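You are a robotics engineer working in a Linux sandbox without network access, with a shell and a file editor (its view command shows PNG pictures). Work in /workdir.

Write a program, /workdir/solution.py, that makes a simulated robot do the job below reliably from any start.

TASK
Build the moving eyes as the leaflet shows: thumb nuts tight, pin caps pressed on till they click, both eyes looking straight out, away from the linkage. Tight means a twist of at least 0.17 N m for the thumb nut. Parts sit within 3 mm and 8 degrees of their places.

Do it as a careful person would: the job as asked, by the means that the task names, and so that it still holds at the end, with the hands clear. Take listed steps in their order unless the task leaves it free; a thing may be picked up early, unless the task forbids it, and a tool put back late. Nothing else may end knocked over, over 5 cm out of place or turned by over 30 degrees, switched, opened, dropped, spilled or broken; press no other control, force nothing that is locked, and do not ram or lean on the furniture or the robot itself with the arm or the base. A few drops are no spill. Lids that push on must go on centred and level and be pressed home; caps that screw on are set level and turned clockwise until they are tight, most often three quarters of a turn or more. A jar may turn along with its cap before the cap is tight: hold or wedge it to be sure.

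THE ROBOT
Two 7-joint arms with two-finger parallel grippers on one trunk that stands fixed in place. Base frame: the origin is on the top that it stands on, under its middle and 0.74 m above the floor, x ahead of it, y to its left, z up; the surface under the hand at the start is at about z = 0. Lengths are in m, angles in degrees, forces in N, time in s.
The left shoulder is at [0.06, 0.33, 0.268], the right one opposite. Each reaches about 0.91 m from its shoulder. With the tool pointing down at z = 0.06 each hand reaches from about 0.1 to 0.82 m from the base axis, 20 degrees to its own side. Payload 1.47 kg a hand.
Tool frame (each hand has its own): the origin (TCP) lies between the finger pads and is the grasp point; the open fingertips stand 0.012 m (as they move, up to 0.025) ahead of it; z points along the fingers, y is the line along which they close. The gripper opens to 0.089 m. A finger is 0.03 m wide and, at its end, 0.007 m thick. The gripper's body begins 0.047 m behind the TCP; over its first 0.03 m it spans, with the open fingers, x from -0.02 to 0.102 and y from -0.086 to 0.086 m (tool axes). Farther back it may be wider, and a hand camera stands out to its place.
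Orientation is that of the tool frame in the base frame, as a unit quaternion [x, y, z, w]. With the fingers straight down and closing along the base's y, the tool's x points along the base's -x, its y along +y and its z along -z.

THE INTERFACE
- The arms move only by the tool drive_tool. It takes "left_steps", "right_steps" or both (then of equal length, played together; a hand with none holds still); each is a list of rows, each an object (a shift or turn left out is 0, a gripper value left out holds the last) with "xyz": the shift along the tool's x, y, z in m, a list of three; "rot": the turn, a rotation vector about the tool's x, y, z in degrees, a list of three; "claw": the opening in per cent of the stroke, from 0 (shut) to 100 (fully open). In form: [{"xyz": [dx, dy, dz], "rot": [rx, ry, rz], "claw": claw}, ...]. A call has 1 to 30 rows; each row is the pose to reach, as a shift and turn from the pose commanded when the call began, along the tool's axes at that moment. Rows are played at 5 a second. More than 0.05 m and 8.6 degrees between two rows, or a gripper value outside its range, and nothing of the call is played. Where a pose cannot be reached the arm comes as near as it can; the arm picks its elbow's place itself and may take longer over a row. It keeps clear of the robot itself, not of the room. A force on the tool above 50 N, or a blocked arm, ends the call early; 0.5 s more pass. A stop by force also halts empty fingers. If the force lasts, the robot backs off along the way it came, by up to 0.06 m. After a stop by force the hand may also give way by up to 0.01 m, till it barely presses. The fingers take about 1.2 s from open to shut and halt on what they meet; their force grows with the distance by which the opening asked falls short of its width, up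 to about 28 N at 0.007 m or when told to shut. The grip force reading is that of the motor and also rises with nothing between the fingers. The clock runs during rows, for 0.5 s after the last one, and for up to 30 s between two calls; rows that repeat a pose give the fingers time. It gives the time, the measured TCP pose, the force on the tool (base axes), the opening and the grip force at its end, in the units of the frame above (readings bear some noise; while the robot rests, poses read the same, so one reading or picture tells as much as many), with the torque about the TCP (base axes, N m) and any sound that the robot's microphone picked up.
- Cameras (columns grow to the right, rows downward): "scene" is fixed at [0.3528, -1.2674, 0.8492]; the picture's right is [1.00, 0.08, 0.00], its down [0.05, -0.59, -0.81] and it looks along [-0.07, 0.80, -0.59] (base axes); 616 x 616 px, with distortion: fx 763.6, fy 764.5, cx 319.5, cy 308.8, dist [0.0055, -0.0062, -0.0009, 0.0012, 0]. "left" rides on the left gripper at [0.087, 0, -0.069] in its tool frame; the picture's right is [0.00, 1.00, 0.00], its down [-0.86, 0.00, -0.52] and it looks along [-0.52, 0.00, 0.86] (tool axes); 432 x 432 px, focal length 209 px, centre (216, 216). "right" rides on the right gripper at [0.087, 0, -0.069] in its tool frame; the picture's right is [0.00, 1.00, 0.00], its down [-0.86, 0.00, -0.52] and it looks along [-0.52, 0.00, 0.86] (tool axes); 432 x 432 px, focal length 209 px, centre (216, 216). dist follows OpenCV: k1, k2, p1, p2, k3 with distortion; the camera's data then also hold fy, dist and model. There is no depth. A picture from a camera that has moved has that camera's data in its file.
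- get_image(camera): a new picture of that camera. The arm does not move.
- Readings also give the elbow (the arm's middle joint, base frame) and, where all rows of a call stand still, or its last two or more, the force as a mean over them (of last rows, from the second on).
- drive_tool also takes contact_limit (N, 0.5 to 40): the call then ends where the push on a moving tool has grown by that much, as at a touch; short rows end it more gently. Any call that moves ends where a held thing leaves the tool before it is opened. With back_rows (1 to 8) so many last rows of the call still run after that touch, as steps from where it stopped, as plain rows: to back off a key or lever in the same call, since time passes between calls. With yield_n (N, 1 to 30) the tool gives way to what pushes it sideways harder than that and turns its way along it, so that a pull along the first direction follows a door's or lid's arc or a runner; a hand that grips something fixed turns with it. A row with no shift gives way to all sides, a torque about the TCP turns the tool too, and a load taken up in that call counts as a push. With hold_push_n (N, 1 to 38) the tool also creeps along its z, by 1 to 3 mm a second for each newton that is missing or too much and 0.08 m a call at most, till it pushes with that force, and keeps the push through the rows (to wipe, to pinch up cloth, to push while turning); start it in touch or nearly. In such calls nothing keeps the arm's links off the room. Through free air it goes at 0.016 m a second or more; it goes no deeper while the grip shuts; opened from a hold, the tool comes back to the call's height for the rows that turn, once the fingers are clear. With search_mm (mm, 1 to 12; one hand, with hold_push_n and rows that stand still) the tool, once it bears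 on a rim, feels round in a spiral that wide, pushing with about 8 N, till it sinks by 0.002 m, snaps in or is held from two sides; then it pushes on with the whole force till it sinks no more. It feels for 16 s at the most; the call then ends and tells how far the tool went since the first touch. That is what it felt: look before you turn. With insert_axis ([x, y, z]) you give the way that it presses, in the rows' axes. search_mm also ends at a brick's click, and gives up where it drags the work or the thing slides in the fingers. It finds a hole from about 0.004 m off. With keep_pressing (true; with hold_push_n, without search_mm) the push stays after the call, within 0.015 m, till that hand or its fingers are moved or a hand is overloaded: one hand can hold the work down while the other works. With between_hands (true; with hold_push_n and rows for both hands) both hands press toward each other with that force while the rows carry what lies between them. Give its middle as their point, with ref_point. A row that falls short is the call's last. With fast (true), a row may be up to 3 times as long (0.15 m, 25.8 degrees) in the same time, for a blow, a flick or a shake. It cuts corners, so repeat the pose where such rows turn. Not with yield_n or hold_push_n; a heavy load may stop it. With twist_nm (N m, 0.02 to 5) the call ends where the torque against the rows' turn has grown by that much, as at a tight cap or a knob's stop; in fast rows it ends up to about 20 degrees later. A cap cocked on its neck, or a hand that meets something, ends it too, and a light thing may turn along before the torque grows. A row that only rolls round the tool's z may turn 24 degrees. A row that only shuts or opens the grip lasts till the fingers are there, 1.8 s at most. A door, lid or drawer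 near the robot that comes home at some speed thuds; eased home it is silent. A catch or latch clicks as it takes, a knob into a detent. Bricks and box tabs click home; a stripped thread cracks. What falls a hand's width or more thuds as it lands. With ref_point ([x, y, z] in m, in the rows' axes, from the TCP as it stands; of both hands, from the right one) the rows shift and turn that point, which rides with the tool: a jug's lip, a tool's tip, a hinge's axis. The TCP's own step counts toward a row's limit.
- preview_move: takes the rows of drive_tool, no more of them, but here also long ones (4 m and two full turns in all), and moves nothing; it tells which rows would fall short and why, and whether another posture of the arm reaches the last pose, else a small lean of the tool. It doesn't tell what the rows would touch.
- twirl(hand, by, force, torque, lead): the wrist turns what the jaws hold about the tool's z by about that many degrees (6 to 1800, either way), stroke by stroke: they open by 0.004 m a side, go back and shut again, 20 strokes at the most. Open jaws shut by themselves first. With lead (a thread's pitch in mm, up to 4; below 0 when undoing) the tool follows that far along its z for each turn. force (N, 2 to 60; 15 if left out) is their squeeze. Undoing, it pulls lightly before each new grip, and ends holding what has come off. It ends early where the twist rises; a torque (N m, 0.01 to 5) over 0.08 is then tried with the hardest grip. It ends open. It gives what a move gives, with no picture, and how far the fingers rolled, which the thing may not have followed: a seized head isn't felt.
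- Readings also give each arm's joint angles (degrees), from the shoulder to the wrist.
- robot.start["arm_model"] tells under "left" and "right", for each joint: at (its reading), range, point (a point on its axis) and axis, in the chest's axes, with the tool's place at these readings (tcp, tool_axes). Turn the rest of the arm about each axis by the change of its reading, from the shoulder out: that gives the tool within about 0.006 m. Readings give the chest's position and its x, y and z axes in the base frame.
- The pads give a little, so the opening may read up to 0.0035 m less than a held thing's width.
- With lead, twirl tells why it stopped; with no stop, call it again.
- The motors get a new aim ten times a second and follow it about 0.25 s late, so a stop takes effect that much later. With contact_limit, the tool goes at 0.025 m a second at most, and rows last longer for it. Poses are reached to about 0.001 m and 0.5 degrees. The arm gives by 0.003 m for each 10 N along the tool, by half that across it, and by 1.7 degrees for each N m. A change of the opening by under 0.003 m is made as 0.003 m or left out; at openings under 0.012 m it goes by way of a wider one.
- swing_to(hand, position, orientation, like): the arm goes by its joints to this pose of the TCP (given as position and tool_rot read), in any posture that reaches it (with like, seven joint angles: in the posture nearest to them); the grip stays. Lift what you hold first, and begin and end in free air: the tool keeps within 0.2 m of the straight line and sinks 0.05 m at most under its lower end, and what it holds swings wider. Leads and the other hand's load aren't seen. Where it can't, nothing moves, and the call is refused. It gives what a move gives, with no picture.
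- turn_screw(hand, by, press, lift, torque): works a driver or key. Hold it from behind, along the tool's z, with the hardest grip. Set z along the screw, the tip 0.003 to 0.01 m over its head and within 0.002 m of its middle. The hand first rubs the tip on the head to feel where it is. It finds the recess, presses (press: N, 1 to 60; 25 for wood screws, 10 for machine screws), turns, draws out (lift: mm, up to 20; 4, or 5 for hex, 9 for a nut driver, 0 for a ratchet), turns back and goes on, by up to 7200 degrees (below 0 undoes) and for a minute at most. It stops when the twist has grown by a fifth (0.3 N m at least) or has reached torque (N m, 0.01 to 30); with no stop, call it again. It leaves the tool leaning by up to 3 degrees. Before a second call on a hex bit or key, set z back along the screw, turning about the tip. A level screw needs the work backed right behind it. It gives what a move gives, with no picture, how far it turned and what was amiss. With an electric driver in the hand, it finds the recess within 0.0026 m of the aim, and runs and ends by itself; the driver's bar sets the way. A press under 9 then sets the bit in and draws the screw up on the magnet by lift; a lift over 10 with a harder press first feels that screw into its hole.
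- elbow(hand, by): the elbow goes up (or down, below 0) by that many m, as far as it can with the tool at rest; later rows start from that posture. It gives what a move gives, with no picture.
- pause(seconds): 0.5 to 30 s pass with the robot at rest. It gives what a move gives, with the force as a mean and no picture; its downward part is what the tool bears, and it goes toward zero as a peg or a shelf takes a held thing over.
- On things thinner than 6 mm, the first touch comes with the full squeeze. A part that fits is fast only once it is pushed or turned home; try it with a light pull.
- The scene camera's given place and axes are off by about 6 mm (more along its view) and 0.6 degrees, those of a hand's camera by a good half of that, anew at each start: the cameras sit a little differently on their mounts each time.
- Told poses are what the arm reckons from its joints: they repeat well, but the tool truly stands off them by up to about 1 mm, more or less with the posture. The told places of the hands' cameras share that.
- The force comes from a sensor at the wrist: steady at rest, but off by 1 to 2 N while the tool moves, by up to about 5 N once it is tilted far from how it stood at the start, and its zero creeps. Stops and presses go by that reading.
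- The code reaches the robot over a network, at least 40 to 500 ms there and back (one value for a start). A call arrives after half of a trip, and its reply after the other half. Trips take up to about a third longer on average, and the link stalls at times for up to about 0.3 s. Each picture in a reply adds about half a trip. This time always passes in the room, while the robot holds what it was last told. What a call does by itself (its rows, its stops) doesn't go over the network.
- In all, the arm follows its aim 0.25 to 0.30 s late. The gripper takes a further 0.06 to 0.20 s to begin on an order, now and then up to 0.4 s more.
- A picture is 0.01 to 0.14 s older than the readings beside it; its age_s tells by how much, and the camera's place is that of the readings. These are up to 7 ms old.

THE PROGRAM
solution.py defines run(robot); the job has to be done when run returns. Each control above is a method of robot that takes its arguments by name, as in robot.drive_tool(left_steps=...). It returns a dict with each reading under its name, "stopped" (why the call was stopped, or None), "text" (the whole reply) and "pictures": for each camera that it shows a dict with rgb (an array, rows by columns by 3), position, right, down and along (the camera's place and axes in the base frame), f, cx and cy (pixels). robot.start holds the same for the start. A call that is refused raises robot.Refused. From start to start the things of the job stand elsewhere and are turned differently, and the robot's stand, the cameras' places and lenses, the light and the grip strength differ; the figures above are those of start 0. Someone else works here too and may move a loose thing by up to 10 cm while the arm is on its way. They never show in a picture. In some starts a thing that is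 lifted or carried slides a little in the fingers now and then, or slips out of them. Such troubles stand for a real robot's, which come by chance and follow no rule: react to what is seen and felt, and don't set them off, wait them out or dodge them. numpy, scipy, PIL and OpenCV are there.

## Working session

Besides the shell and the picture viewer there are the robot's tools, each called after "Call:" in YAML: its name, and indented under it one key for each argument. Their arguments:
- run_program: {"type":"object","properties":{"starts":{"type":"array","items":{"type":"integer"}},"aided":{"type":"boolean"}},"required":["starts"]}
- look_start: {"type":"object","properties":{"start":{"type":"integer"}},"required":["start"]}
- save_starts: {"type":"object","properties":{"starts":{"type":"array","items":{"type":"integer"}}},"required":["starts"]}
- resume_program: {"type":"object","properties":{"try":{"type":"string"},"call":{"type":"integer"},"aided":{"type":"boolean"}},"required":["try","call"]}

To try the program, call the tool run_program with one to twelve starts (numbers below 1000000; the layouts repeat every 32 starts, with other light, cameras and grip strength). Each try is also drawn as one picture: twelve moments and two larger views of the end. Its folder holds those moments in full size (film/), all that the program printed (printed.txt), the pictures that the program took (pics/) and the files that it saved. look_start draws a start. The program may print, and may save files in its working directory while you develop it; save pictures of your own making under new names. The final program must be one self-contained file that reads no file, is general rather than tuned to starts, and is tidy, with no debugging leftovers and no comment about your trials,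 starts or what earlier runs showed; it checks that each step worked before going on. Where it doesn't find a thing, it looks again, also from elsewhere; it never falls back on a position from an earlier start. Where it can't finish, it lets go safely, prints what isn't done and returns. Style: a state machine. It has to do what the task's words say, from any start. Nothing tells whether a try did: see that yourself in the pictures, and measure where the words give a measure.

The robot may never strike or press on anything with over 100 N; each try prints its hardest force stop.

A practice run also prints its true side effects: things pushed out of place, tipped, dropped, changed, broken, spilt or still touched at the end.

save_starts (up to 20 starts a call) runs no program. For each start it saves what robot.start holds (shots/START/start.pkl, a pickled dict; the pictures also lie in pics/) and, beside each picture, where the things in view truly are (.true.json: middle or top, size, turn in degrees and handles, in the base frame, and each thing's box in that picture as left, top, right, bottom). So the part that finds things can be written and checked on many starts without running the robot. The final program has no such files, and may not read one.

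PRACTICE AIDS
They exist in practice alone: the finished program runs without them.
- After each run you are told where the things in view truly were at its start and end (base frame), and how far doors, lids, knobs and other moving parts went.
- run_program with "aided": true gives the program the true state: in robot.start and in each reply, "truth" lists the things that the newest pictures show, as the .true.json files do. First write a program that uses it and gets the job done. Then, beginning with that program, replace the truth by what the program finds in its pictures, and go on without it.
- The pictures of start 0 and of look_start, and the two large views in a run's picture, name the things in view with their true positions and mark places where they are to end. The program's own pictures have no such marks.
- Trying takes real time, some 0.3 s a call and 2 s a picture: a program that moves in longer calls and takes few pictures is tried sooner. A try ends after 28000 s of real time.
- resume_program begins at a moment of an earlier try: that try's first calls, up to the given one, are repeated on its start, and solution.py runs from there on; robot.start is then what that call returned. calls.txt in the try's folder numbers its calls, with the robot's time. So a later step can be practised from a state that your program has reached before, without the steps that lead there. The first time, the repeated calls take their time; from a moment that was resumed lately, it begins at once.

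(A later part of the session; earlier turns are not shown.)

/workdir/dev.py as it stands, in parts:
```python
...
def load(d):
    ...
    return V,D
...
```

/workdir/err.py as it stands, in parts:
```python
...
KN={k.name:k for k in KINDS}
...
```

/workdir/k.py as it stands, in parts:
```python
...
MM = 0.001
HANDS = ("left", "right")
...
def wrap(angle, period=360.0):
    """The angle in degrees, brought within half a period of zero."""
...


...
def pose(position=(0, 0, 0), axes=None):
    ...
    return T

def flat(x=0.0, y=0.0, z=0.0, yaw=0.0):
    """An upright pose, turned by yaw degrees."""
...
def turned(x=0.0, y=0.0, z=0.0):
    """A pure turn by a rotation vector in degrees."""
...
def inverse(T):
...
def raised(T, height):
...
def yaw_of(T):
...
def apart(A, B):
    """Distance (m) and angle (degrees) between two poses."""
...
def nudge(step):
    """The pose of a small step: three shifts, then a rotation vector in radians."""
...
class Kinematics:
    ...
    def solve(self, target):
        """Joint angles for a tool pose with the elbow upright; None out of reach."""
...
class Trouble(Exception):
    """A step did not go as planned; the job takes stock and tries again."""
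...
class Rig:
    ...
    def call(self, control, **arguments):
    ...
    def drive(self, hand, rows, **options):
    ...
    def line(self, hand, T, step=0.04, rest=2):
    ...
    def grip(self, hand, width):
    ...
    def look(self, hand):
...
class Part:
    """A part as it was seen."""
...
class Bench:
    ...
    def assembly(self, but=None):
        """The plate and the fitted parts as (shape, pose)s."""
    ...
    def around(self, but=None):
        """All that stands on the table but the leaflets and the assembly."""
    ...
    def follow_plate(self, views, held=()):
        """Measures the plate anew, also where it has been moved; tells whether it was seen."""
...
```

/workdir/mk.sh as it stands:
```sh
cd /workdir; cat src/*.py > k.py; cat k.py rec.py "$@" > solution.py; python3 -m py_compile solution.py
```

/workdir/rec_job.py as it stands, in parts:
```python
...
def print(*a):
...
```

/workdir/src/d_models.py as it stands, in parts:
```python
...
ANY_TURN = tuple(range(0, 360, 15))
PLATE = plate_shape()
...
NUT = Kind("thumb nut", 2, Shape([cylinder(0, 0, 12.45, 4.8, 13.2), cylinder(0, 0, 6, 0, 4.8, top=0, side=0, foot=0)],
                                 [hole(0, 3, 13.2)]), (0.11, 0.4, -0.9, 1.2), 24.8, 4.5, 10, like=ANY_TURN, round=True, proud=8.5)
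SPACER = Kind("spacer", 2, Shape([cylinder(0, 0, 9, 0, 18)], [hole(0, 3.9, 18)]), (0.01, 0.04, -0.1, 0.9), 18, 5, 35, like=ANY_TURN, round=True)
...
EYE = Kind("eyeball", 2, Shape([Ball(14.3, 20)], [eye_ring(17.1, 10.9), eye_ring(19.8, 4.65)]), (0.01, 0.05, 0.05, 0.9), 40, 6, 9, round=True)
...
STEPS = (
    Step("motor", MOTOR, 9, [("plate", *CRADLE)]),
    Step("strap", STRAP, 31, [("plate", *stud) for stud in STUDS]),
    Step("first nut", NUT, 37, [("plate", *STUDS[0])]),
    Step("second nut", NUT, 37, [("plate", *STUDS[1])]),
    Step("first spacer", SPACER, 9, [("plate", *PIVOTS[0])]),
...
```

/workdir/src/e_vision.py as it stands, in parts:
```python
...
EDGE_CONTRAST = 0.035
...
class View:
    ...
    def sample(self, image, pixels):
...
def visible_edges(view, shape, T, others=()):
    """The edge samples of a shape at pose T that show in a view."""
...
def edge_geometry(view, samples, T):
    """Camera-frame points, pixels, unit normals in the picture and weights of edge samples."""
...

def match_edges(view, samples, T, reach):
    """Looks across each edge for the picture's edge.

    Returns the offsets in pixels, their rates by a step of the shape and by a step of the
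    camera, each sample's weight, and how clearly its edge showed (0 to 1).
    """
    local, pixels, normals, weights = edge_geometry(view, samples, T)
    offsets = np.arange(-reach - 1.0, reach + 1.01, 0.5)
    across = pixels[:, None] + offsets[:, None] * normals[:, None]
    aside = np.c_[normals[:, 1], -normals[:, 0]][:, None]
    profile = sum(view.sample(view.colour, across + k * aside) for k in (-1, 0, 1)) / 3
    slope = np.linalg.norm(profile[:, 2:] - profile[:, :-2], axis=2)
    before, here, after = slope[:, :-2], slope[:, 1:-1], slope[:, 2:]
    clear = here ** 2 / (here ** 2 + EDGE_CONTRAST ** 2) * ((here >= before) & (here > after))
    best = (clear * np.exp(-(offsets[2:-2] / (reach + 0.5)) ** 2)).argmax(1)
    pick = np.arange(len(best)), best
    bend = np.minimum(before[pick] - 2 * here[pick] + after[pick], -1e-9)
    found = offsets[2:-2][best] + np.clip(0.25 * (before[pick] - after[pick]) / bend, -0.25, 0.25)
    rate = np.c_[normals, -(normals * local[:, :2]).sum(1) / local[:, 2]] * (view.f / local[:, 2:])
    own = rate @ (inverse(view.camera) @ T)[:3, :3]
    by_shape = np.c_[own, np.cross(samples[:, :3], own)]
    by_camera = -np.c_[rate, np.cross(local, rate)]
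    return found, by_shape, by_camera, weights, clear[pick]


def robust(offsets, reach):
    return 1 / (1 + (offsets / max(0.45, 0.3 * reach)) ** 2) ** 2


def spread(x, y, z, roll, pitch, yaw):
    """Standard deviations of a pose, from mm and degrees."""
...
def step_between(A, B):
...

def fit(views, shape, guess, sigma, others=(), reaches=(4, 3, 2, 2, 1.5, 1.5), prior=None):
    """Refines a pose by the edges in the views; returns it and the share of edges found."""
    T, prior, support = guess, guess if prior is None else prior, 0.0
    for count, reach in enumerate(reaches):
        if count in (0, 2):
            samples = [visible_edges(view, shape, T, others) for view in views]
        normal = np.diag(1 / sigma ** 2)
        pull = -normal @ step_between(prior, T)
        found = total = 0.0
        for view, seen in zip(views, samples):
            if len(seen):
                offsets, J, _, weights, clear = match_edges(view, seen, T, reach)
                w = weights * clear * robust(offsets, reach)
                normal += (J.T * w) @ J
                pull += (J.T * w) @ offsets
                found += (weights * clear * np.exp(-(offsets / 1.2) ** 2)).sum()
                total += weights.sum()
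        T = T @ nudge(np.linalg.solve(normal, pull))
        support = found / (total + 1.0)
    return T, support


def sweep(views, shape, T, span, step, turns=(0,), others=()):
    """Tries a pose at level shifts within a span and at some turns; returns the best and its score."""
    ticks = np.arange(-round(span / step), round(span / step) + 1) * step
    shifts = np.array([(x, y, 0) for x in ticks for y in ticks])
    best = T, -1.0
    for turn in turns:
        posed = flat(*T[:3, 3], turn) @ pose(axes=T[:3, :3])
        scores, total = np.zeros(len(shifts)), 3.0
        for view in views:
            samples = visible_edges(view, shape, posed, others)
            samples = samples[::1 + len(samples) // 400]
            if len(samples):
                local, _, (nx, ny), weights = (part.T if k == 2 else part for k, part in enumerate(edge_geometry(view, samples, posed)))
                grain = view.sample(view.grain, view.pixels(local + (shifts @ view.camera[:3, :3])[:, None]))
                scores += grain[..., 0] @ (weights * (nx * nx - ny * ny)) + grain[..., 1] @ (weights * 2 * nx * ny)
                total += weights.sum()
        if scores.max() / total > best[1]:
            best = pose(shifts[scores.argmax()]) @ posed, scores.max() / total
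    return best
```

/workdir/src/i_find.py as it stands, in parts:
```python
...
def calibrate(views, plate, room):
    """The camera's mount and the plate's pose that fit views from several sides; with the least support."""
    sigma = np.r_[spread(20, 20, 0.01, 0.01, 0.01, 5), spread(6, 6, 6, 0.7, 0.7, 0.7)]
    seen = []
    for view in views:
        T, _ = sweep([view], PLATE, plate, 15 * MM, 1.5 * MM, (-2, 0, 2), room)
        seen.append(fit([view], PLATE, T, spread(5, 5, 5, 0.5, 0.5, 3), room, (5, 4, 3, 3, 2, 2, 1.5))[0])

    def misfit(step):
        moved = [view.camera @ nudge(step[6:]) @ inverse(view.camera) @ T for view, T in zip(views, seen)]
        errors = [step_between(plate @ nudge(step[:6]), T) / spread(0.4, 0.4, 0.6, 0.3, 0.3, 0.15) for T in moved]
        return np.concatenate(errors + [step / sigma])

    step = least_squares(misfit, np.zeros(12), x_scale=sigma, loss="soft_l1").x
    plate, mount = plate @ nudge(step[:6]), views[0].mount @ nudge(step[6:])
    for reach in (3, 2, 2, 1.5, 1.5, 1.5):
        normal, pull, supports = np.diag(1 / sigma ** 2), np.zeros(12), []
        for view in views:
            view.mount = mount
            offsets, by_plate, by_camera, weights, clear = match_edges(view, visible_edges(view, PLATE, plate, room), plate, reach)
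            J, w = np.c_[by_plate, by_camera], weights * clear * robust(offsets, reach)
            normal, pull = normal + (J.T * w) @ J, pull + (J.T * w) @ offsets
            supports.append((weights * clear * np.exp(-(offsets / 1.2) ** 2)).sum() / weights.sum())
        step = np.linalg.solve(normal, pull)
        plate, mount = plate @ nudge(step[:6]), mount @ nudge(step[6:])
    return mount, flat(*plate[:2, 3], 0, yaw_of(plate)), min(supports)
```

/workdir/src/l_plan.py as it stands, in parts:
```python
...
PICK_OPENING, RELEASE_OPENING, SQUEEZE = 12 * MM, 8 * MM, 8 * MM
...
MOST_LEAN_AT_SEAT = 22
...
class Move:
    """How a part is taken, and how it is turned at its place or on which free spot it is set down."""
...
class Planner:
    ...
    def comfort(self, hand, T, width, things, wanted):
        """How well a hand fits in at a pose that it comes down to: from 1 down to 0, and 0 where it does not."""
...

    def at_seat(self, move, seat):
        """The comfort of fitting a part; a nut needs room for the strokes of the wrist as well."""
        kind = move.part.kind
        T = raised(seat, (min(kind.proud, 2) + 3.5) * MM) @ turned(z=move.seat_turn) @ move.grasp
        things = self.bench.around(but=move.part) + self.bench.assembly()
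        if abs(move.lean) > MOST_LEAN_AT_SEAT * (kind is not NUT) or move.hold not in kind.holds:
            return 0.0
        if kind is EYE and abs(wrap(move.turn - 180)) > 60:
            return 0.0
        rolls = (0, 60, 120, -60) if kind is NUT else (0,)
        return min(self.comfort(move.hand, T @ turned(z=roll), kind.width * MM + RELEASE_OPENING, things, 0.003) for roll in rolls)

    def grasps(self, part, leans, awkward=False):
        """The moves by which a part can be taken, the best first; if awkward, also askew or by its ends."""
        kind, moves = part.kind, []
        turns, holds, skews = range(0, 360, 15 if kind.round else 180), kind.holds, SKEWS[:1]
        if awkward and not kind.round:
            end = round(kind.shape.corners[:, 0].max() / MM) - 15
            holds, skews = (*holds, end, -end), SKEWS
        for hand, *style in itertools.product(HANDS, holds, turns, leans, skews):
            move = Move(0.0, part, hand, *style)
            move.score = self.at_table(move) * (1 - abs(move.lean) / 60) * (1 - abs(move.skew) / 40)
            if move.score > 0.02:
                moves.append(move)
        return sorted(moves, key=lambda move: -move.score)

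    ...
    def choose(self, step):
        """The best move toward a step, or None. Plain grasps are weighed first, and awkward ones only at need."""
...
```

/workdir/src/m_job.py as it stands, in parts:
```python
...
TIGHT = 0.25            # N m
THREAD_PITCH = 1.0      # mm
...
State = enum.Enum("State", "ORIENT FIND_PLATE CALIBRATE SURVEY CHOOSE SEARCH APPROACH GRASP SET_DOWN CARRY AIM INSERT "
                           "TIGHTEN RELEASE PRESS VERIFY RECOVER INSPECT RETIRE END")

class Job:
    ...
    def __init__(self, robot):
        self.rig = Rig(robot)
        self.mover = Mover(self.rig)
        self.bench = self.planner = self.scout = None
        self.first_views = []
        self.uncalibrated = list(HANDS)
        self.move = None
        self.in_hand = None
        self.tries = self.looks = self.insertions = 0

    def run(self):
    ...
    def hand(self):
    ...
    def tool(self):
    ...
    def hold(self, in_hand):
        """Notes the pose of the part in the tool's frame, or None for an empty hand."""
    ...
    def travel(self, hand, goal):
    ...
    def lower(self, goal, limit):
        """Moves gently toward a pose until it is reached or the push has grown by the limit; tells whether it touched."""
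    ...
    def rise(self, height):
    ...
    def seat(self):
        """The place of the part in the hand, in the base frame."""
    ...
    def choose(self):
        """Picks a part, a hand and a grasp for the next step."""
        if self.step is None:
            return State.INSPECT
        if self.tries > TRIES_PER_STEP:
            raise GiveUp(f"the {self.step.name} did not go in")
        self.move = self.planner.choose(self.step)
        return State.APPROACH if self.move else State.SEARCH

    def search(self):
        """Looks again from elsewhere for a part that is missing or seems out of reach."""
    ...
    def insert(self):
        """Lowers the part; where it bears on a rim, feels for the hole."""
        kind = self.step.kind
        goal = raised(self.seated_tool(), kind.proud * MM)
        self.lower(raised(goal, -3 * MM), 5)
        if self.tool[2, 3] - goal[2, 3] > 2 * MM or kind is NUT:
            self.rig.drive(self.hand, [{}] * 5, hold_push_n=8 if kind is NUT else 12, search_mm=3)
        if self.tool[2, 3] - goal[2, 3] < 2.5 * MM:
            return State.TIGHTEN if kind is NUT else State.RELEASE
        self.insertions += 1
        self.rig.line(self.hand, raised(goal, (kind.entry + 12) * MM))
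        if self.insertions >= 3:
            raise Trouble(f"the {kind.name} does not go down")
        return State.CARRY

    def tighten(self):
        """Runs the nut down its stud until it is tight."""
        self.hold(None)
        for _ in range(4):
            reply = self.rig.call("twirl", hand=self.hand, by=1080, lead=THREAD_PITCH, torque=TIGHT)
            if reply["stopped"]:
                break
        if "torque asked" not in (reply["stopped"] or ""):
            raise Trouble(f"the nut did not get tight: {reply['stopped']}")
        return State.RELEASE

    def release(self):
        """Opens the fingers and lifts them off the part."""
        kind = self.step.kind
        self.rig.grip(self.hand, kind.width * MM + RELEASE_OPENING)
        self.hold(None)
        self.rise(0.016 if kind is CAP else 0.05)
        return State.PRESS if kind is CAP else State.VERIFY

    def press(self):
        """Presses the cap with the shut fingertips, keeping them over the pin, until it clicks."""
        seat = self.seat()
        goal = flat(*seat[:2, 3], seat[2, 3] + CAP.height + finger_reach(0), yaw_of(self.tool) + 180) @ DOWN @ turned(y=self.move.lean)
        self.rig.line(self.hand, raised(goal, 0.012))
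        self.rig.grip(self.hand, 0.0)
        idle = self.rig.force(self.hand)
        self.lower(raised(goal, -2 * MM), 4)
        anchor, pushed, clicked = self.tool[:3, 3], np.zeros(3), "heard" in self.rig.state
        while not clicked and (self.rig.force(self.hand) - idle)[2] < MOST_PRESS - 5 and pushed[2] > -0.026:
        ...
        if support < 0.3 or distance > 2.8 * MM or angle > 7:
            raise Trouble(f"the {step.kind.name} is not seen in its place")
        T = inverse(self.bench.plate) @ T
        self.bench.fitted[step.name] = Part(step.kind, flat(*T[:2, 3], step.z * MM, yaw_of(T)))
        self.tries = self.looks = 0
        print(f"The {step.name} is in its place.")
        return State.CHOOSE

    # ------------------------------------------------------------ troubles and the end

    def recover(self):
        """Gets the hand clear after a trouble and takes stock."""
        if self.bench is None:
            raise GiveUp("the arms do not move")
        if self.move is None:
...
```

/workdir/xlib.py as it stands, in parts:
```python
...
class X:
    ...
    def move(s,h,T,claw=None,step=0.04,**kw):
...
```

```bash
cd /workdir && python3 - <<'EOF'
s=open('src/e_vision.py').read()
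a=s.index('def match_edges('); b=s.index('def robust(')
s=s[:a]+'''def edge_profiles(view, samples, T, reach):
    """Looks across each edge, so many pixels far, for the picture's edges.

    Returns per sample a row of offsets in pixels, how clearly an edge shows at each (0 to 1),
    the offset's rates by a step of the shape and by a step of the camera, and a weight.
    """
    local, pixels, normals, weights = edge_geometry(view, samples, T)
    offsets = np.arange(-reach - 1.0, reach + 1.01, 0.5)
    across = pixels[:, None] + offsets[:, None] * normals[:, None]
    aside = np.c_[normals[:, 1], -normals[:, 0]][:, None]
    profile = sum(view.sample(view.colour, across + k * aside) for k in (-1, 0, 1)) / 3
    slope = np.linalg.norm(profile[:, 2:] - profile[:, :-2], axis=2)
    before, here, after = slope[:, :-2], slope[:, 1:-1], slope[:, 2:]
    clear = here ** 2 / (here ** 2 + EDGE_CONTRAST ** 2) * ((here >= before) & (here > after))
    found = offsets[2:-2] + np.clip(0.25 * (before - after) / np.minimum(before - 2 * here + after, -1e-9), -0.25, 0.25)
    rate = np.c_[normals, -(normals * local[:, :2]).sum(1) / local[:, 2]] * (view.f / local[:, 2:])
    own = rate @ (inverse(view.camera) @ T)[:3, :3]
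    return found, clear, np.c_[own, np.cross(samples[:, :3], own)], -np.c_[rate, np.cross(local, rate)], weights


def match_edges(view, samples, T, reach):
    """As edge_profiles, with only the likeliest edge for each sample."""
    found, clear, *rest = edge_profiles(view, samples, T, reach)
    pick = np.arange(len(found)), (clear * np.exp(-(found / (reach + 0.5)) ** 2)).argmax(1)
    return found[pick], clear[pick], *rest


'''+s[b:]
a=s.index('def fit('); b=s.index('def sweep(')
s=s[:a]+'''def best_shift(views, samples, T, sigma, prior):
    """The small level shift at which the most edges coincide with the picture's; it tells close, parallel edges apart."""
    ticks = np.linspace(-2.5, 2.5, 15) * min(np.linalg.norm(view.eye - T[:3, 3]) / view.f for view in views)
    shifts = np.array(list(itertools.product(ticks, ticks)))
    scores = -0.5 * (((shifts + step_between(prior, T)[:2]) / sigma[:2]) ** 2).sum(1)
    bins = np.arange(-4, 4.1, 0.25)
    for view, seen in zip(views, samples):
        if len(seen):
            found, clear, J, _, weights = edge_profiles(view, seen[::1 + len(seen) // 500], T, 4)
            table = (clear[..., None] * np.exp(-((found[..., None] - bins) / 0.7) ** 2)).max(1)
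            index = np.clip(np.round((shifts @ J[:, :2].T - bins[0]) / 0.25), 0, len(bins) - 1).astype(int)
            scores += table[np.arange(len(table)), index] @ weights
    return flat(*shifts[scores.argmax()])


def fit(views, shape, guess, sigma, others=(), prior=None):
    """Refines a pose by the edges in the views; returns it and the share of edges found."""
    T, prior, support = guess, guess if prior is None else prior, 0.0
    for count, reach in enumerate((4, 3, 2, 1.5, 1.5, 1.5)):
        if count in (0, 3):
            samples = [visible_edges(view, shape, T, others) for view in views]
        if count == 3:
            T = T @ best_shift(views, samples, T, sigma, prior)
        normal = np.diag(1 / sigma ** 2)
        pull = -normal @ step_between(prior, T)
        found = total = 0.0
        for view, seen in zip(views, samples):
            if len(seen):
                offsets, clear, J, _, weights = match_edges(view, seen, T, reach)
                w = weights * clear * robust(offsets, reach)
                normal += (J.T * w) @ J
                pull += (J.T * w) @ offsets
                found += (weights * clear * np.exp(-(offsets / 1.2) ** 2)).sum()
                total += weights.sum()
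        T = T @ nudge(np.linalg.solve(normal, pull))
        support = found / (total + 1.0)
    return T, support


'''+s[b:]
open('src/e_vision.py','w').write(s)
s=open('src/i_find.py').read()
s=s.replace("spread(5, 5, 5, 0.5, 0.5, 3), room, (5, 4, 3, 3, 2, 2, 1.5))[0])","spread(5, 5, 5, 0.5, 0.5, 3), room)[0])")
s=s.replace("offsets, by_plate, by_camera, weights, clear = match_edges","offsets, clear, by_plate, by_camera, weights = match_edges")
s=s.replace("for reach in (3, 2, 2, 1.5, 1.5, 1.5):","for reach in (2, 2, 1.5, 1.5, 1.5):")
open('src/i_find.py','w').write(s)

s=open('src/d_models.py').read()
s=s.replace('24.8, 4.5, 10, like=ANY_TURN, round=True, proud=8.5)','24.8, 4.5, 8, like=ANY_TURN, round=True, proud=4.3)').replace('NUT, 37,','NUT, 39,')
open('src/d_models.py','w').write(s)

s=open('src/l_plan.py').read()
a=s.index('    def at_seat('); b=s.index('    def grasps(')
s=s[:a]+'''    def at_seat(self, move, seat):
        """The comfort of fitting a part; a nut needs room for the strokes of the wrist as well."""
        kind = move.part.kind
        T = raised(seat, (min(kind.proud, 2) + 3.5) * MM) @ turned(z=move.seat_turn) @ move.grasp
        if abs(move.lean) > MOST_LEAN_AT_SEAT * (kind is not NUT) or move.hold not in kind.holds:
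            return 0.0
        if kind is EYE and abs(wrap(move.turn - 180)) > 60:
            return 0.0
        if kind is NUT:
            return self.stroke(move.hand, T)[0]
        return self.comfort(move.hand, T, kind.width * MM + RELEASE_OPENING, self.bench.around(but=move.part) + self.bench.assembly(), 0.003)

    def stroke(self, hand, T):
        """The comfort and the length in degrees of the best stroke that the wrist can make round a nut from a pose."""
        options, least = [(0.0, 60)], 1.0
        for roll in range(0, 151, 30):
            least = min(least, self.comfort(hand, T @ turned(z=roll), NUT.width * MM + PICK_OPENING, self.bench.around(), 0.003))
            if least <= 0:
                break
            if roll >= 60:
                options.append((least * roll / 150, roll))
        return max(options)

'''+s[b:]
open('src/l_plan.py','w').write(s)

s=open('src/m_job.py').read()
s=s.replace('"TIGHTEN RELEASE PRESS VERIFY RECOVER INSPECT RETIRE END")','"RUN_DOWN RELEASE PRESS VERIFY TIGHTEN RECOVER INSPECT RETIRE END")')
s=s.replace("        self.in_hand = None\n        self.tries","        self.in_hand = None\n        self.slack_nuts = [step.name for step in STEPS if step.kind is NUT]\n        self.tries")
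s=s.replace('''        self.move = self.planner.choose(self.step)
''','''        if self.slack_nuts and all(name in self.bench.fitted for name in self.slack_nuts) and self.step.kind is not NUT:
            return State.TIGHTEN
        self.move = self.planner.choose(self.step)
''')
s=s.replace('''        if self.tool[2, 3] - goal[2, 3] < 2.5 * MM:
            return State.TIGHTEN if kind is NUT else State.RELEASE''','''        if self.tool[2, 3] - goal[2, 3] < (1.7 if kind is NUT else 2.5) * MM:
            return State.RUN_DOWN if kind is NUT else State.RELEASE''')
a=s.index('    def tighten('); b=s.index('    def release(')
s=s[:a]+'''    def stroke(self, degrees):
        """Turns the nut between the fingers by one stroke and rolls the open hand back; tells whether it is tight."""
        start = self.tool
        stopped = self.rig.call("twirl", hand=self.hand, by=degrees, lead=THREAD_PITCH, torque=TIGHT)["stopped"] or ""
        if stopped and "torque asked" not in stopped:
            raise Trouble(f"the nut does not turn as it should: {stopped}")
        back = wrap(yaw_of(self.tool) - yaw_of(start) + 90) - 90
        count = max(1, math.ceil(abs(back) / 22))
        self.rig.drive(self.hand, [{"rot": [0, 0, back * k / count]} for k in range(1, count + 1)])
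        return bool(stopped)

    def run_down(self):
        """Turns the nut down until it nearly touches the strap, which would tip under a single tight nut."""
        self.hold(None)
        length, gap = self.planner.stroke(self.hand, self.tool)[1], NUT.proud
        for _ in range(40):
            if self.stroke(min(length, 360 * (gap - 0.3) / THREAD_PITCH)):
                return State.RELEASE
            view = self.rig.look(self.hand)
            self.bench.follow_plate([view])
            T, support = fit([view], NUT.shape, raised(self.seat(), gap * MM), spread(0.2, 0.2, 2, 0.3, 0.3, 0.01))
            if support < 0.3:
                raise Trouble("the nut is not on its stud")
            gap = (T[2, 3] - self.seat()[2, 3]) / MM
            if gap < 0.7:
                return State.RELEASE
        raise Trouble("the nut does not go down its stud")

'''+s[b:]
s=s.replace('''    # ------------------------------------------------------------ troubles and the end
''','''    def tighten(self):
        """Takes hold of a nut that has been run down and turns it until it is tight."""
        name = self.slack_nuts[-1]
        part = Part(NUT, self.bench.plate @ self.bench.fitted[name].pose)
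        moves = [Move(0.0, part, hand, 0, turn, 0) for hand in HANDS for turn in range(0, 360, 30)]
        self.move = max(moves, key=lambda move: self.planner.stroke(move.hand, move.pick)[0] - 0.2 * apart(
            self.rig.tool(move.hand), move.pick)[0] - apart(self.rig.tool(move.hand), move.pick)[1] / 2000)
        self.travel(self.hand, raised(self.move.pick, 0.035))
        self.rig.grip(self.hand, self.move.opening)
        if not self.bench.follow_plate([self.rig.look(self.hand)]):
            raise Trouble("the plate is not where it was")
        step = next(step for step in STEPS if step.name == name)
        goal = pose((self.bench.plate @ self.bench.seat(step))[:3, 3], part.pose[:3, :3]) @ self.move.grasp
        if apart(goal, self.move.pick)[0] > 0.01:
            return State.TIGHTEN
        self.rig.line(self.hand, raised(goal, 0.02))
        if self.lower(raised(goal, 0.5 * MM), 6):
            raise Trouble("the fingers met something on the way down")
        length = self.planner.stroke(self.hand, self.tool)[1]
        if not any(self.stroke(length) for _ in range(1800 // length)):
            raise Trouble(f"the {name} does not get tight")
        self.rise(0.035)
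        self.slack_nuts.remove(name)
        print(f"The {name} is tight.")
        return State.CHOOSE

    # ------------------------------------------------------------ troubles and the end
''')
open('src/m_job.py','w').write(s)
EOF
sh mk.sh; cat > d15.py <<'EOF'
import sys
from err import *
np.set_printoptions(precision=2,suppress=True)
P0=flat(0.35,-0.144,0,-45)
for v in V:
    if not re.search('carry|aim|verify',v.tag): continue
    s=after(v.index); held=[] if s['in_hand'] is None else [(KN[s['move']['kind']].shape,v.tool@s['in_hand'])]
    fitted={k:T for k,T in D['views'][v.index]['before']['fitted'].items()}
    others=held+[([x for x in STEPS if x.name==n][0].kind.shape,s['plate']@T) for n,T in fitted.items()]
    t=time.time(); T,sup=fit([v],PLATE,s['plate'],spread(3,3,0.7,0.15,0.15,2),others)
    print(v.index,v.tag,v.hand[0],'%.3f %.2fs'%(sup,time.time()-t),step_between(P0,T)*[1000,1000,1000,57.3,57.3,57.3])
    if v.index==36:
        for g in (-2,0,2):
            U,sup=fit([v],NUT.shape,raised(T@flat(0.0855,0.0085,0.037),g*MM),spread(0.2,0.2,2,0.3,0.3,0.01)); print('nut',(inverse(T)@U)[:3,3]*1000,sup)
EOF
python3 d15.py 019 x; python3 d5.py 2>&1 | tail -15
```

```text
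24 0:carry l 0.878 0.02s [-0.53 -0.04  0.17 -0.02  0.   -0.13]
25 0:aim l 0.855 0.02s [-0.32 -0.04 -0.25  0.   -0.02 -0.05]
26 0:verify l 0.815 0.02s [-0.47 -0.13  0.02 -0.01 -0.03 -0.11]
29 1:carry r 0.825 0.02s [-1.5  -0.27  0.45 -0.09  0.07 -0.57]
30 1:aim r 0.840 0.02s [-1.46 -0.44  0.3  -0.07  0.04 -0.57]
31 1:verify r 0.809 0.02s [-1.43 -0.53  0.1  -0.    0.03 -0.65]
34 2:carry r 0.878 0.02s [-1.08 -0.02  0.62  0.05  0.09 -0.53]
35 2:aim r 0.867 0.01s [-0.79 -0.31  0.15 -0.01 -0.01 -0.48]
36 2:verify r 0.804 0.02s [-1.3   0.35 -0.05  0.02  0.05 -0.55]
nut [85.52  8.59 36.63] 0.8424095924877244
nut [85.54  8.57 36.87] 0.8406166047561026
nut [85.56  8.56 37.07] 0.840497556644567
39 3:carry r 0.837 0.02s [-2.12 -0.4   0.18  0.04 -0.02 -0.57]
40 3:aim r 0.797 0.02s [-1.87 -1.12  0.01 -0.04 -0.05 -0.58]
44 3:carry l 0.894 0.02s [-0.35 -0.11 -0.11 -0.06 -0.03 -0.11]
45 3:aim l 0.907 0.02s [-0.33 -0.29 -0.01  0.07  0.03 -0.15]
Traceback (most recent call last):
  File "/workdir/d5.py", line 4, in <module>
    for d in SURVEYS[int(sys.argv[1]):int(sys.argv[2])]:
                         ~~~~~~~~^^^
IndexError: list index out of range
```

```bash
cd /workdir && python3 - <<'EOF'
s=open('src/m_job.py').read()
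s=s.replace('''            if self.stroke(min(length, 360 * (gap - 0.3) / THREAD_PITCH)):
                return State.RELEASE
            view''','''            degrees = min(length, 360 * (gap - 0.3) / THREAD_PITCH)
            if self.stroke(degrees):
                return State.RELEASE
            view, gap = self.rig.look(self.hand), gap - THREAD_PITCH * degrees / 360
            ''').replace("             = self.rig.look(self.hand)\n","")
s=s.replace("spread(0.2, 0.2, 2, 0.3, 0.3, 0.01))","spread(0.2, 0.2, 3, 0.3, 0.3, 0.01))")
open('src/m_job.py','w').write(s)
EOF
grep -n -A14 "def run_down" src/m_job.py; sh mk.sh
```

```text
351:    def run_down(self):
352-        """Turns the nut down until it nearly touches the strap, which would tip under a single tight nut."""
353-        self.hold(None)
354-        length, gap = self.planner.stroke(self.hand, self.tool)[1], NUT.proud
355-        for _ in range(40):
356-            degrees = min(length, 360 * (gap - 0.3) / THREAD_PITCH)
357-            if self.stroke(degrees):
358-                return State.RELEASE
359-            view, gap = self.rig.look(self.hand), gap - THREAD_PITCH * degrees / 360
360-            self.bench.follow_plate([view])
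361-            T, support = fit([view], NUT.shape, raised(self.seat(), gap * MM), spread(0.2, 0.2, 3, 0.3, 0.3, 0.01))
362-            if support < 0.3:
363-                raise Trouble("the nut is not on its stud")
364-            gap = (T[2, 3] - self.seat()[2, 3]) / MM
365-            if gap < 0.7:
```

Call:
run_program:
  starts: [18,3,7,21]
  aided: true

```text
start 18: the program ran to its end; ended at 1106 s after 599 calls; force stops 0; side effects: none; picture: runs/020_start18/film.png
truly, at the start (base frame, m): eye drive plate middle [0.35, -0.144, 0.024], turned -45.0 degrees; white spacer middle [0.259, -0.016, 0.009], turned 125.0 degrees; blue eye lever middle [0.19, -0.046, 0.013], turned 138.0 degrees; eyeball middle [0.216, 0.053, 0.017], turned 71.0 degrees; white spacer middle [0.28, 0.103, 0.009], turned 110.0 degrees; blue eye lever middle [0.214, 0.141, 0.013], turned 144.0 degrees; eyeball middle [0.146, -0.079, 0.017], turned 107.0 degrees; gear motor middle [0.323, -0.322, 0.017], turned -105.0 degrees; motor strap middle [0.387, -0.466, 0.004], turned 133.0 degrees; orange crank wheel middle [0.53, -0.24, 0.014], turned 34.0 degrees; red tie bar middle [0.109, -0.011, 0.012], turned -150.0 degrees; green link middle [0.646, -0.241, 0.004], turned -82.0 degrees; thumb nut middle [0.464, -0.372, 0.007], turned 149.0 degrees; thumb nut middle [0.458, -0.063, 0.007], turned 77.0 degrees; pin cap middle [0.498, -0.1, 0.007], turned -51.0 degrees; pin cap middle [0.393, -0.006, 0.007], turned 83.0 degrees
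truly, at the end (base frame, m): eye drive plate middle [0.348, -0.145, 0.024], turned -46.0 degrees; white spacer middle [0.257, -0.132, 0.018], turned 118.0 degrees; blue eye lever middle [0.329, -0.174, 0.04], turned 45.0 degrees; eyeball middle [0.257, -0.133, 0.054], turned -48.0 degrees; white spacer middle [0.313, -0.19, 0.018], turned 95.0 degrees; blue eye lever middle [0.273, -0.117, 0.04], turned 44.0 degrees; eyeball middle [0.313, -0.19, 0.054], turned -47.0 degrees; gear motor middle [0.419, -0.163, 0.025], turned -47.0 degrees; motor strap middle [0.435, -0.179, 0.035], turned -136.0 degrees; orange crank wheel middle [0.403, -0.145, 0.047], turned -47.0 degrees; red tie bar middle [0.317, -0.13, 0.049], turned 134.0 degrees; green link middle [0.355, -0.142, 0.049], turned -18.0 degrees; thumb nut middle [0.457, -0.159, 0.045], turned -43.0 degrees; thumb nut middle [0.413, -0.201, 0.045], turned 48.0 degrees; pin cap middle [0.393, -0.154, 0.06], turned -50.0 degrees; pin cap middle [0.289, -0.101, 0.052], turned 88.0 degrees
The second nut is tight.
The first nut is tight.
The moving eyes are built.
real 1638s robot 1106s calls 599 pics 138

start 3: the program ran to its end; ended at 327 s after 247 calls; force stops 0; side effects: none; picture: runs/020_start3/film.png
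truly, at the start (base frame, m): eye drive plate middle [0.35, -0.144, 0.024], turned -45.0 degrees; white spacer middle [0.189, 0.087, 0.009], turned -19.0 degrees; blue eye lever middle [0.35, 0.235, 0.013], turned -12.0 degrees; eyeball middle [0.091, -0.113, 0.017], turned -4.0 degrees; white spacer middle [0.199, -0.156, 0.009], turned 161.0 degrees; blue eye lever middle [0.209, -0.025, 0.013], turned -141.0 degrees; eyeball middle [0.378, 0.012, 0.017], turned 47.0 degrees; gear motor middle [0.313, -0.365, 0.017], turned -49.0 degrees; motor strap middle [0.19, -0.268, 0.004], turned 133.0 degrees; orange crank wheel middle [0.61, -0.295, 0.014], turned -54.0 degrees; red tie bar middle [0.151, -0.078, 0.012], turned -64.0 degrees; green link middle [0.542, -0.123, 0.004], turned 147.0 degrees; thumb nut middle [0.57, -0.219, 0.007], turned -101.0 degrees; thumb nut middle [0.477, -0.234, 0.007], turned 102.0 degrees; pin cap middle [0.269, 0.001, 0.007], turned -174.0 degrees; pin cap middle [0.247, 0.187, 0.007], turned 173.0 degrees
truly, at the end (base frame, m): eye drive plate middle [0.35, -0.145, 0.024], turned -45.0 degrees; white spacer middle [0.189, 0.087, 0.009], turned -19.0 degrees; blue eye lever middle [0.35, 0.235, 0.013], turned -12.0 degrees; eyeball middle [0.091, -0.113, 0.017], turned -4.0 degrees; white spacer middle [0.199, -0.156, 0.009], turned 161.0 degrees; blue eye lever middle [0.209, -0.025, 0.013], turned -141.0 degrees; eyeball middle [0.378, 0.012, 0.017], turned 47.0 degrees; gear motor middle [0.424, -0.165, 0.029], turned -44.0 degrees; motor strap middle [0.19, -0.268, 0.004], turned 133.0 degrees; orange crank wheel middle [0.61, -0.295, 0.014], turned -54.0 degrees; red tie bar middle [0.151, -0.078, 0.012], turned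 -64.0 degrees; green link middle [0.542, -0.123, 0.004], turned 147.0 degrees; thumb nut middle [0.57, -0.219, 0.007], turned -101.0 degrees; thumb nut middle [0.477, -0.234, 0.007], turned 102.0 degrees; pin cap middle [0.269, 0.001, 0.007], turned -174.0 degrees; pin cap middle [0.247, 0.187, 0.007], turned 173.0 degrees
strap, grasp: the fingers are 8.8 mm apart
strap, grasp: the fingers are 10.1 mm apart
strap, grasp: the fingers are 10.1 mm apart
strap, grasp: the fingers are 10.1 mm apart
strap, grasp: the fingers are 10.1 mm apart
strap, grasp: the fingers are 10.1 mm apart
strap, grasp: the fingers are 10.1 mm apart
strap, grasp: the fingers are 10.1 mm apart
strap, grasp: the fingers are 10.1 mm apart
strap, grasp: the fingers are 9.5 mm apart
strap, grasp: the fingers are 9.5 mm apart
strap, grasp: the fingers are 9.2 mm apart
strap, grasp: the fingers are 10.4 mm apart
Giving up: the strap did not go in.
Not done: strap, first nut, second nut, first spacer, second spacer, first lever, second lever, crank, tie bar, link, first lever's cap, second lever'
real 383s robot 327s calls 247 pics 74

start 7: the program ran to its end; ended at 476 s after 256 calls; force stops 0; side effects: me nut0 is still touched; picture: runs/020_start7/film.png
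truly, at the start (base frame, m): eye drive plate middle [0.315, -0.109, 0.024], turned -45.0 degrees; white spacer middle [0.202, -0.214, 0.009], turned 107.0 degrees; blue eye lever middle [0.183, 0.005, 0.013], turned -41.0 degrees; eyeball middle [0.098, 0.21, 0.017], turned 31.0 degrees; white spacer middle [0.283, 0.282, 0.009], turned -169.0 degrees; blue eye lever middle [0.039, -0.148, 0.013], turned 163.0 degrees; eyeball middle [0.203, 0.082, 0.017], turned 105.0 degrees; gear motor middle [0.484, -0.22, 0.017], turned -155.0 degrees; motor strap middle [0.43, -0.297, 0.004], turned -54.0 degrees; orange crank wheel middle [0.226, -0.285, 0.014], turned -135.0 degrees; red tie bar middle [0.141, 0.105, 0.012], turned -129.0 degrees; green link middle [0.32, -0.403, 0.004], turned -101.0 degrees; thumb nut middle [0.535, -0.296, 0.007], turned 30.0 degrees; thumb nut middle [0.587, -0.223, 0.007], turned -48.0 degrees; pin cap middle [0.21, 0.209, 0.007], turned 134.0 degrees; pin cap middle [0.244, 0.111, 0.007], turned 136.0 degrees
truly, at the end (base frame, m): eye drive plate middle [0.314, -0.109, 0.024], turned -45.0 degrees; white spacer middle [0.202, -0.214, 0.009], turned 107.0 degrees; blue eye lever middle [0.183, 0.005, 0.013], turned -41.0 degrees; eyeball middle [0.098, 0.21, 0.017], turned 31.0 degrees; blue eye lever middle [0.039, -0.148, 0.013], turned 163.0 degrees; eyeball middle [0.203, 0.082, 0.017], turned 105.0 degrees; gear motor middle [0.385, -0.125, 0.026], turned -45.0 degrees; motor strap middle [0.402, -0.143, 0.035], turned -135.0 degrees; orange crank wheel middle [0.226, -0.285, 0.014], turned -135.0 degrees; red tie bar middle [0.141, 0.105, 0.012], turned -129.0 degrees; green link middle [0.32, -0.403, 0.004], turned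 -101.0 degrees; thumb nut middle [0.38, -0.157, 0.073], turned -61.0 degrees; thumb nut middle [0.38, -0.163, 0.051], turned 40.0 degrees; pin cap middle [0.21, 0.209, 0.007], turned 134.0 degrees; pin cap middle [0.244, 0.111, 0.007], turned 136.0 degrees; pin cap middle [0.417, 0.003, 0.007], turned 21.0 degrees
strap, carry: the right hand did not get there: stopped in row 10 (right hand): the held thing left the tool; the commanded pose is now the measured o
first nut, run_down: the nut is not on its stud
first nut, aim: the plate is not where it was
first nut, insert: the thumb nut does not go down
first nut, set_down: the left hand has no way to [ 0.121 -0.233  0.069]
first nut, set_down: the left hand has no way to [ 0.121 -0.233  0.069]
first nut, set_down: the left hand has no way to [ 0.121 -0.233  0.069]
first nut, set_down: the left hand has no way to [ 0.121 -0.233  0.069]
first nut, set_down: the left hand has no way to [ 0.121 -0.233  0.069]
first nut, set_down: the left hand has no way to [ 0.121 -0.233  0.069]
first nut, set_down: the left hand has no way to [ 0.121 -0.233  0.069]
first nut, set_down: the left hand has no way to [ 0.121 -0.233  0.069]
first nut, set_down: the left hand has no way to [ 0.121 -0.233  0.069]
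first nut, set_down: the left hand has no way to [ 0.121 -0.233  0.069]
first nut, set_down: the left hand has no way to [ 0.121 -0.233  0.069]
first nut, set_down: the left hand has no way to [ 0.121 -0.233  0.069]
Not done: first nut, second nut, first spacer, second spacer, first lever, second lever, crank, tie bar, link, first lever's cap, second lever's cap, 
real 603s robot 476s calls 256 pics 62

start 21: the program ran to its end; ended at 260 s after 247 calls; force stops 0; side effects: none; picture: runs/020_start21/film.png
truly, at the start (base frame, m): eye drive plate middle [0.338, -0.14, 0.024], turned -43.0 degrees; white spacer middle [0.113, -0.164, 0.009], turned 37.0 degrees; blue eye lever middle [0.21, -0.037, 0.013], turned 46.0 degrees; eyeball middle [0.143, 0.186, 0.017], turned -122.0 degrees; white spacer middle [0.205, -0.179, 0.009], turned 8.0 degrees; blue eye lever middle [0.191, 0.003, 0.013], turned 56.0 degrees; eyeball middle [0.19, 0.099, 0.017], turned -106.0 degrees; gear motor middle [0.404, -0.012, 0.017], turned 137.0 degrees; motor strap middle [0.176, -0.25, 0.004], turned -14.0 degrees; orange crank wheel middle [0.457, -0.374, 0.014], turned 5.0 degrees; red tie bar middle [0.084, 0.076, 0.012], turned 121.0 degrees; green link middle [0.545, -0.285, 0.004], turned -147.0 degrees; thumb nut middle [0.587, -0.325, 0.007], turned 30.0 degrees; thumb nut middle [0.516, -0.133, 0.007], turned -153.0 degrees; pin cap middle [0.254, 0.142, 0.007], turned 66.0 degrees; pin cap middle [0.327, 0.066, 0.007], turned -148.0 degrees
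truly, at the end (base frame, m): eye drive plate middle [0.338, -0.14, 0.024], turned -43.0 degrees; white spacer middle [0.113, -0.164, 0.009], turned 37.0 degrees; blue eye lever middle [0.21, -0.037, 0.013], turned 46.0 degrees; eyeball middle [0.143, 0.186, 0.017], turned -122.0 degrees; white spacer middle [0.205, -0.179, 0.009], turned 8.0 degrees; blue eye lever middle [0.191, 0.003, 0.013], turned 56.0 degrees; eyeball middle [0.19, 0.099, 0.017], turned -106.0 degrees; gear motor middle [0.41, -0.154, 0.026], turned -43.0 degrees; motor strap middle [0.176, -0.25, 0.004], turned -14.0 degrees; orange crank wheel middle [0.457, -0.374, 0.014], turned 5.0 degrees; red tie bar middle [0.084, 0.076, 0.012], turned 121.0 degrees; green link middle [0.545, -0.285, 0.004], turned -147.0 degrees; thumb nut middle [0.587, -0.325, 0.007], turned 30.0 degrees; thumb nut middle [0.516, -0.133, 0.007], turned -153.0 degrees; pin cap middle [0.254, 0.142, 0.007], turned 66.0 degrees; pin cap middle [0.327, 0.066, 0.007], turned -148.0 degrees
strap, approach: the left hand has no way to [ 0.176 -0.25   0.102]
strap, approach: the left hand has no way to [ 0.176 -0.25   0.102]
strap, approach: the left hand has no way to [ 0.176 -0.25   0.102]
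strap, approach: the left hand has no way to [ 0.176 -0.25   0.102]
strap, approach: the left hand has no way to [ 0.176 -0.25   0.102]
strap, approach: the left hand has no way to [ 0.176 -0.25   0.102]
strap, approach: the left hand has no way to [ 0.176 -0.25   0.102]
strap, approach: the left hand has no way to [ 0.176 -0.25   0.102]
strap, approach: the left hand has no way to [ 0.176 -0.25   0.102]
strap, approach: the left hand has no way to [ 0.176 -0.25   0.102]
strap, approach: the left hand has no way to [ 0.176 -0.25   0.102]
strap, approach: the left hand has no way to [ 0.176 -0.25   0.102]
strap, approach: the left hand has no way to [ 0.176 -0.25   0.102]
Giving up: the strap did not go in.
Not done: strap, first nut, second nut, first spacer, second spacer, first lever, second lever, crank, tie bar, link, first lever's cap, second lever'
real 295s robot 260s calls 247 pics 40
```

View /workdir/runs/020_start18/film.png

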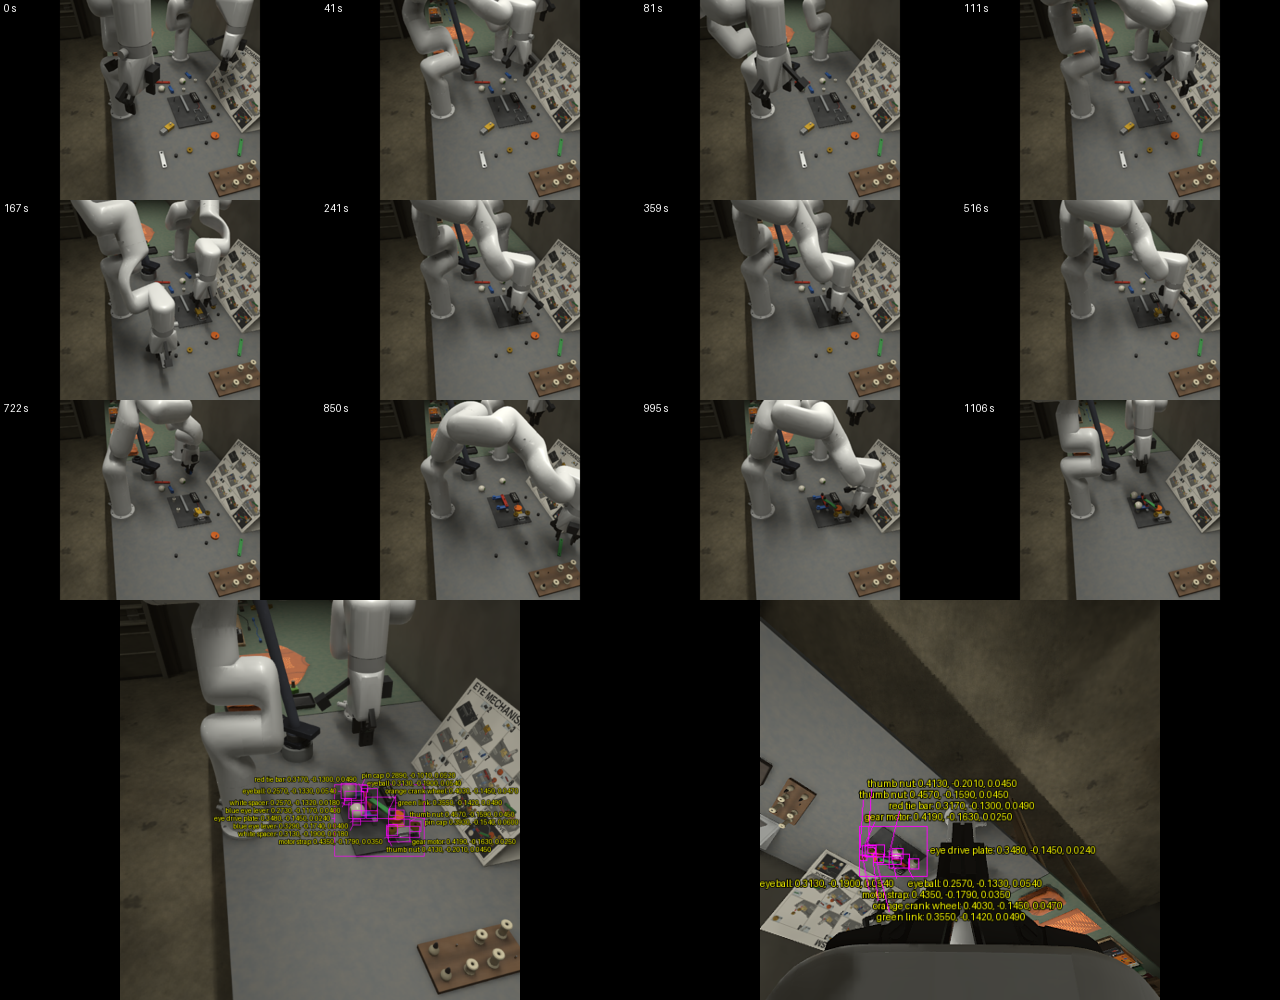

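```bash
cd /workdir && cat > ins.py <<'EOF'
import sys,re,pickle,glob
from k import *
for d in sorted(sum((glob.glob('runs/'+a+'*') for a in sys.argv[1:]),[])):
    D=pickle.load(open(d+'/log.pkl','rb')); out=[]
    for e in D['events']:
        if e['tag'].endswith(':insert'):
            cs=[c for c in D['calls'] if e['n0']<c[0]<=e['n']]; s=[c for c in cs if 'search_mm' in c[2]]
            k=[k for k in s[0][3] if 'went since' in k] if s else None
            out.append(e['tag'].split(':')[0]+(' S%s'%(np.array(s[0][3][k[0]])*1000).round(1).tolist() if k else ' S?' if s else '')+('' if re.search('RELEASE|RUN',e['out']) else ' FAIL'))
        if e['tag'].endswith(':press'):
            cs=[c for c in D['calls'] if e['n0']<c[0]<=e['n']]; h=e['snap']['move']['hand']
            out.append('P%.0f%s'%(max(c[3][h+'_ft_force'][2] for c in cs),'*'*sum('heard' in c[3] for c in cs)))
    print(d[5:],' | '.join(out))
EOF
python3 ins.py 020_start18; python3 ev.py 020_start18 'run_down|tighten' | cut -c1-150; python3 ev.py 020_start18 | awk '{split($1,a,":"); r=substr($4,5); R[a[2]]+=r; T[a[2]]+=substr($6,3)} END{for(k in R) printf "%s real %d robot %d; ",k,R[k],T[k]}'
```

```text
020_start18 0 S[0.1, 1.7, -7.0] | 1 | 2 S[-0.5, -1.4, -3.2] | 3 S[-1.2, -1.5, -0.8] | 4 S[-1.3, 1.8, -0.7] | 5 | 6 | 7 | 8 | 9 | 10 | 11 | P21* | 12 | P13* | 13 | P19* | 14 S[-1.7, -1.4, -0.3] | P19* | 15 | 16
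2:run_down n137-176 v36-49 real206 cpu1 dt139 
3:run_down n196-235 v54-67 real225 cpu1 dt140 
4:tighten n238-251 v68-69 real61 cpu1 dt47 
4:tighten n251-263 v69-70 real64 cpu1 dt43 
insert real 274 robot 83; calibrate real 51 robot 49; verify real 16 robot 0; carry real 118 robot 92; survey real 54 robot 60; find_plate real 1 robot 0; orient real 11 robot 6; inspect real 0 robot 0; press real 156 robot 47; tighten real 125 robot 90; run_down real 431 robot 279; retire real 3 robot 4; choose real 9 robot 0; approach real 123 robot 154; grasp real 117 robot 136; set_down real 10 robot 8; release real 72 robot 46; aim real 65 robot 51; 
```

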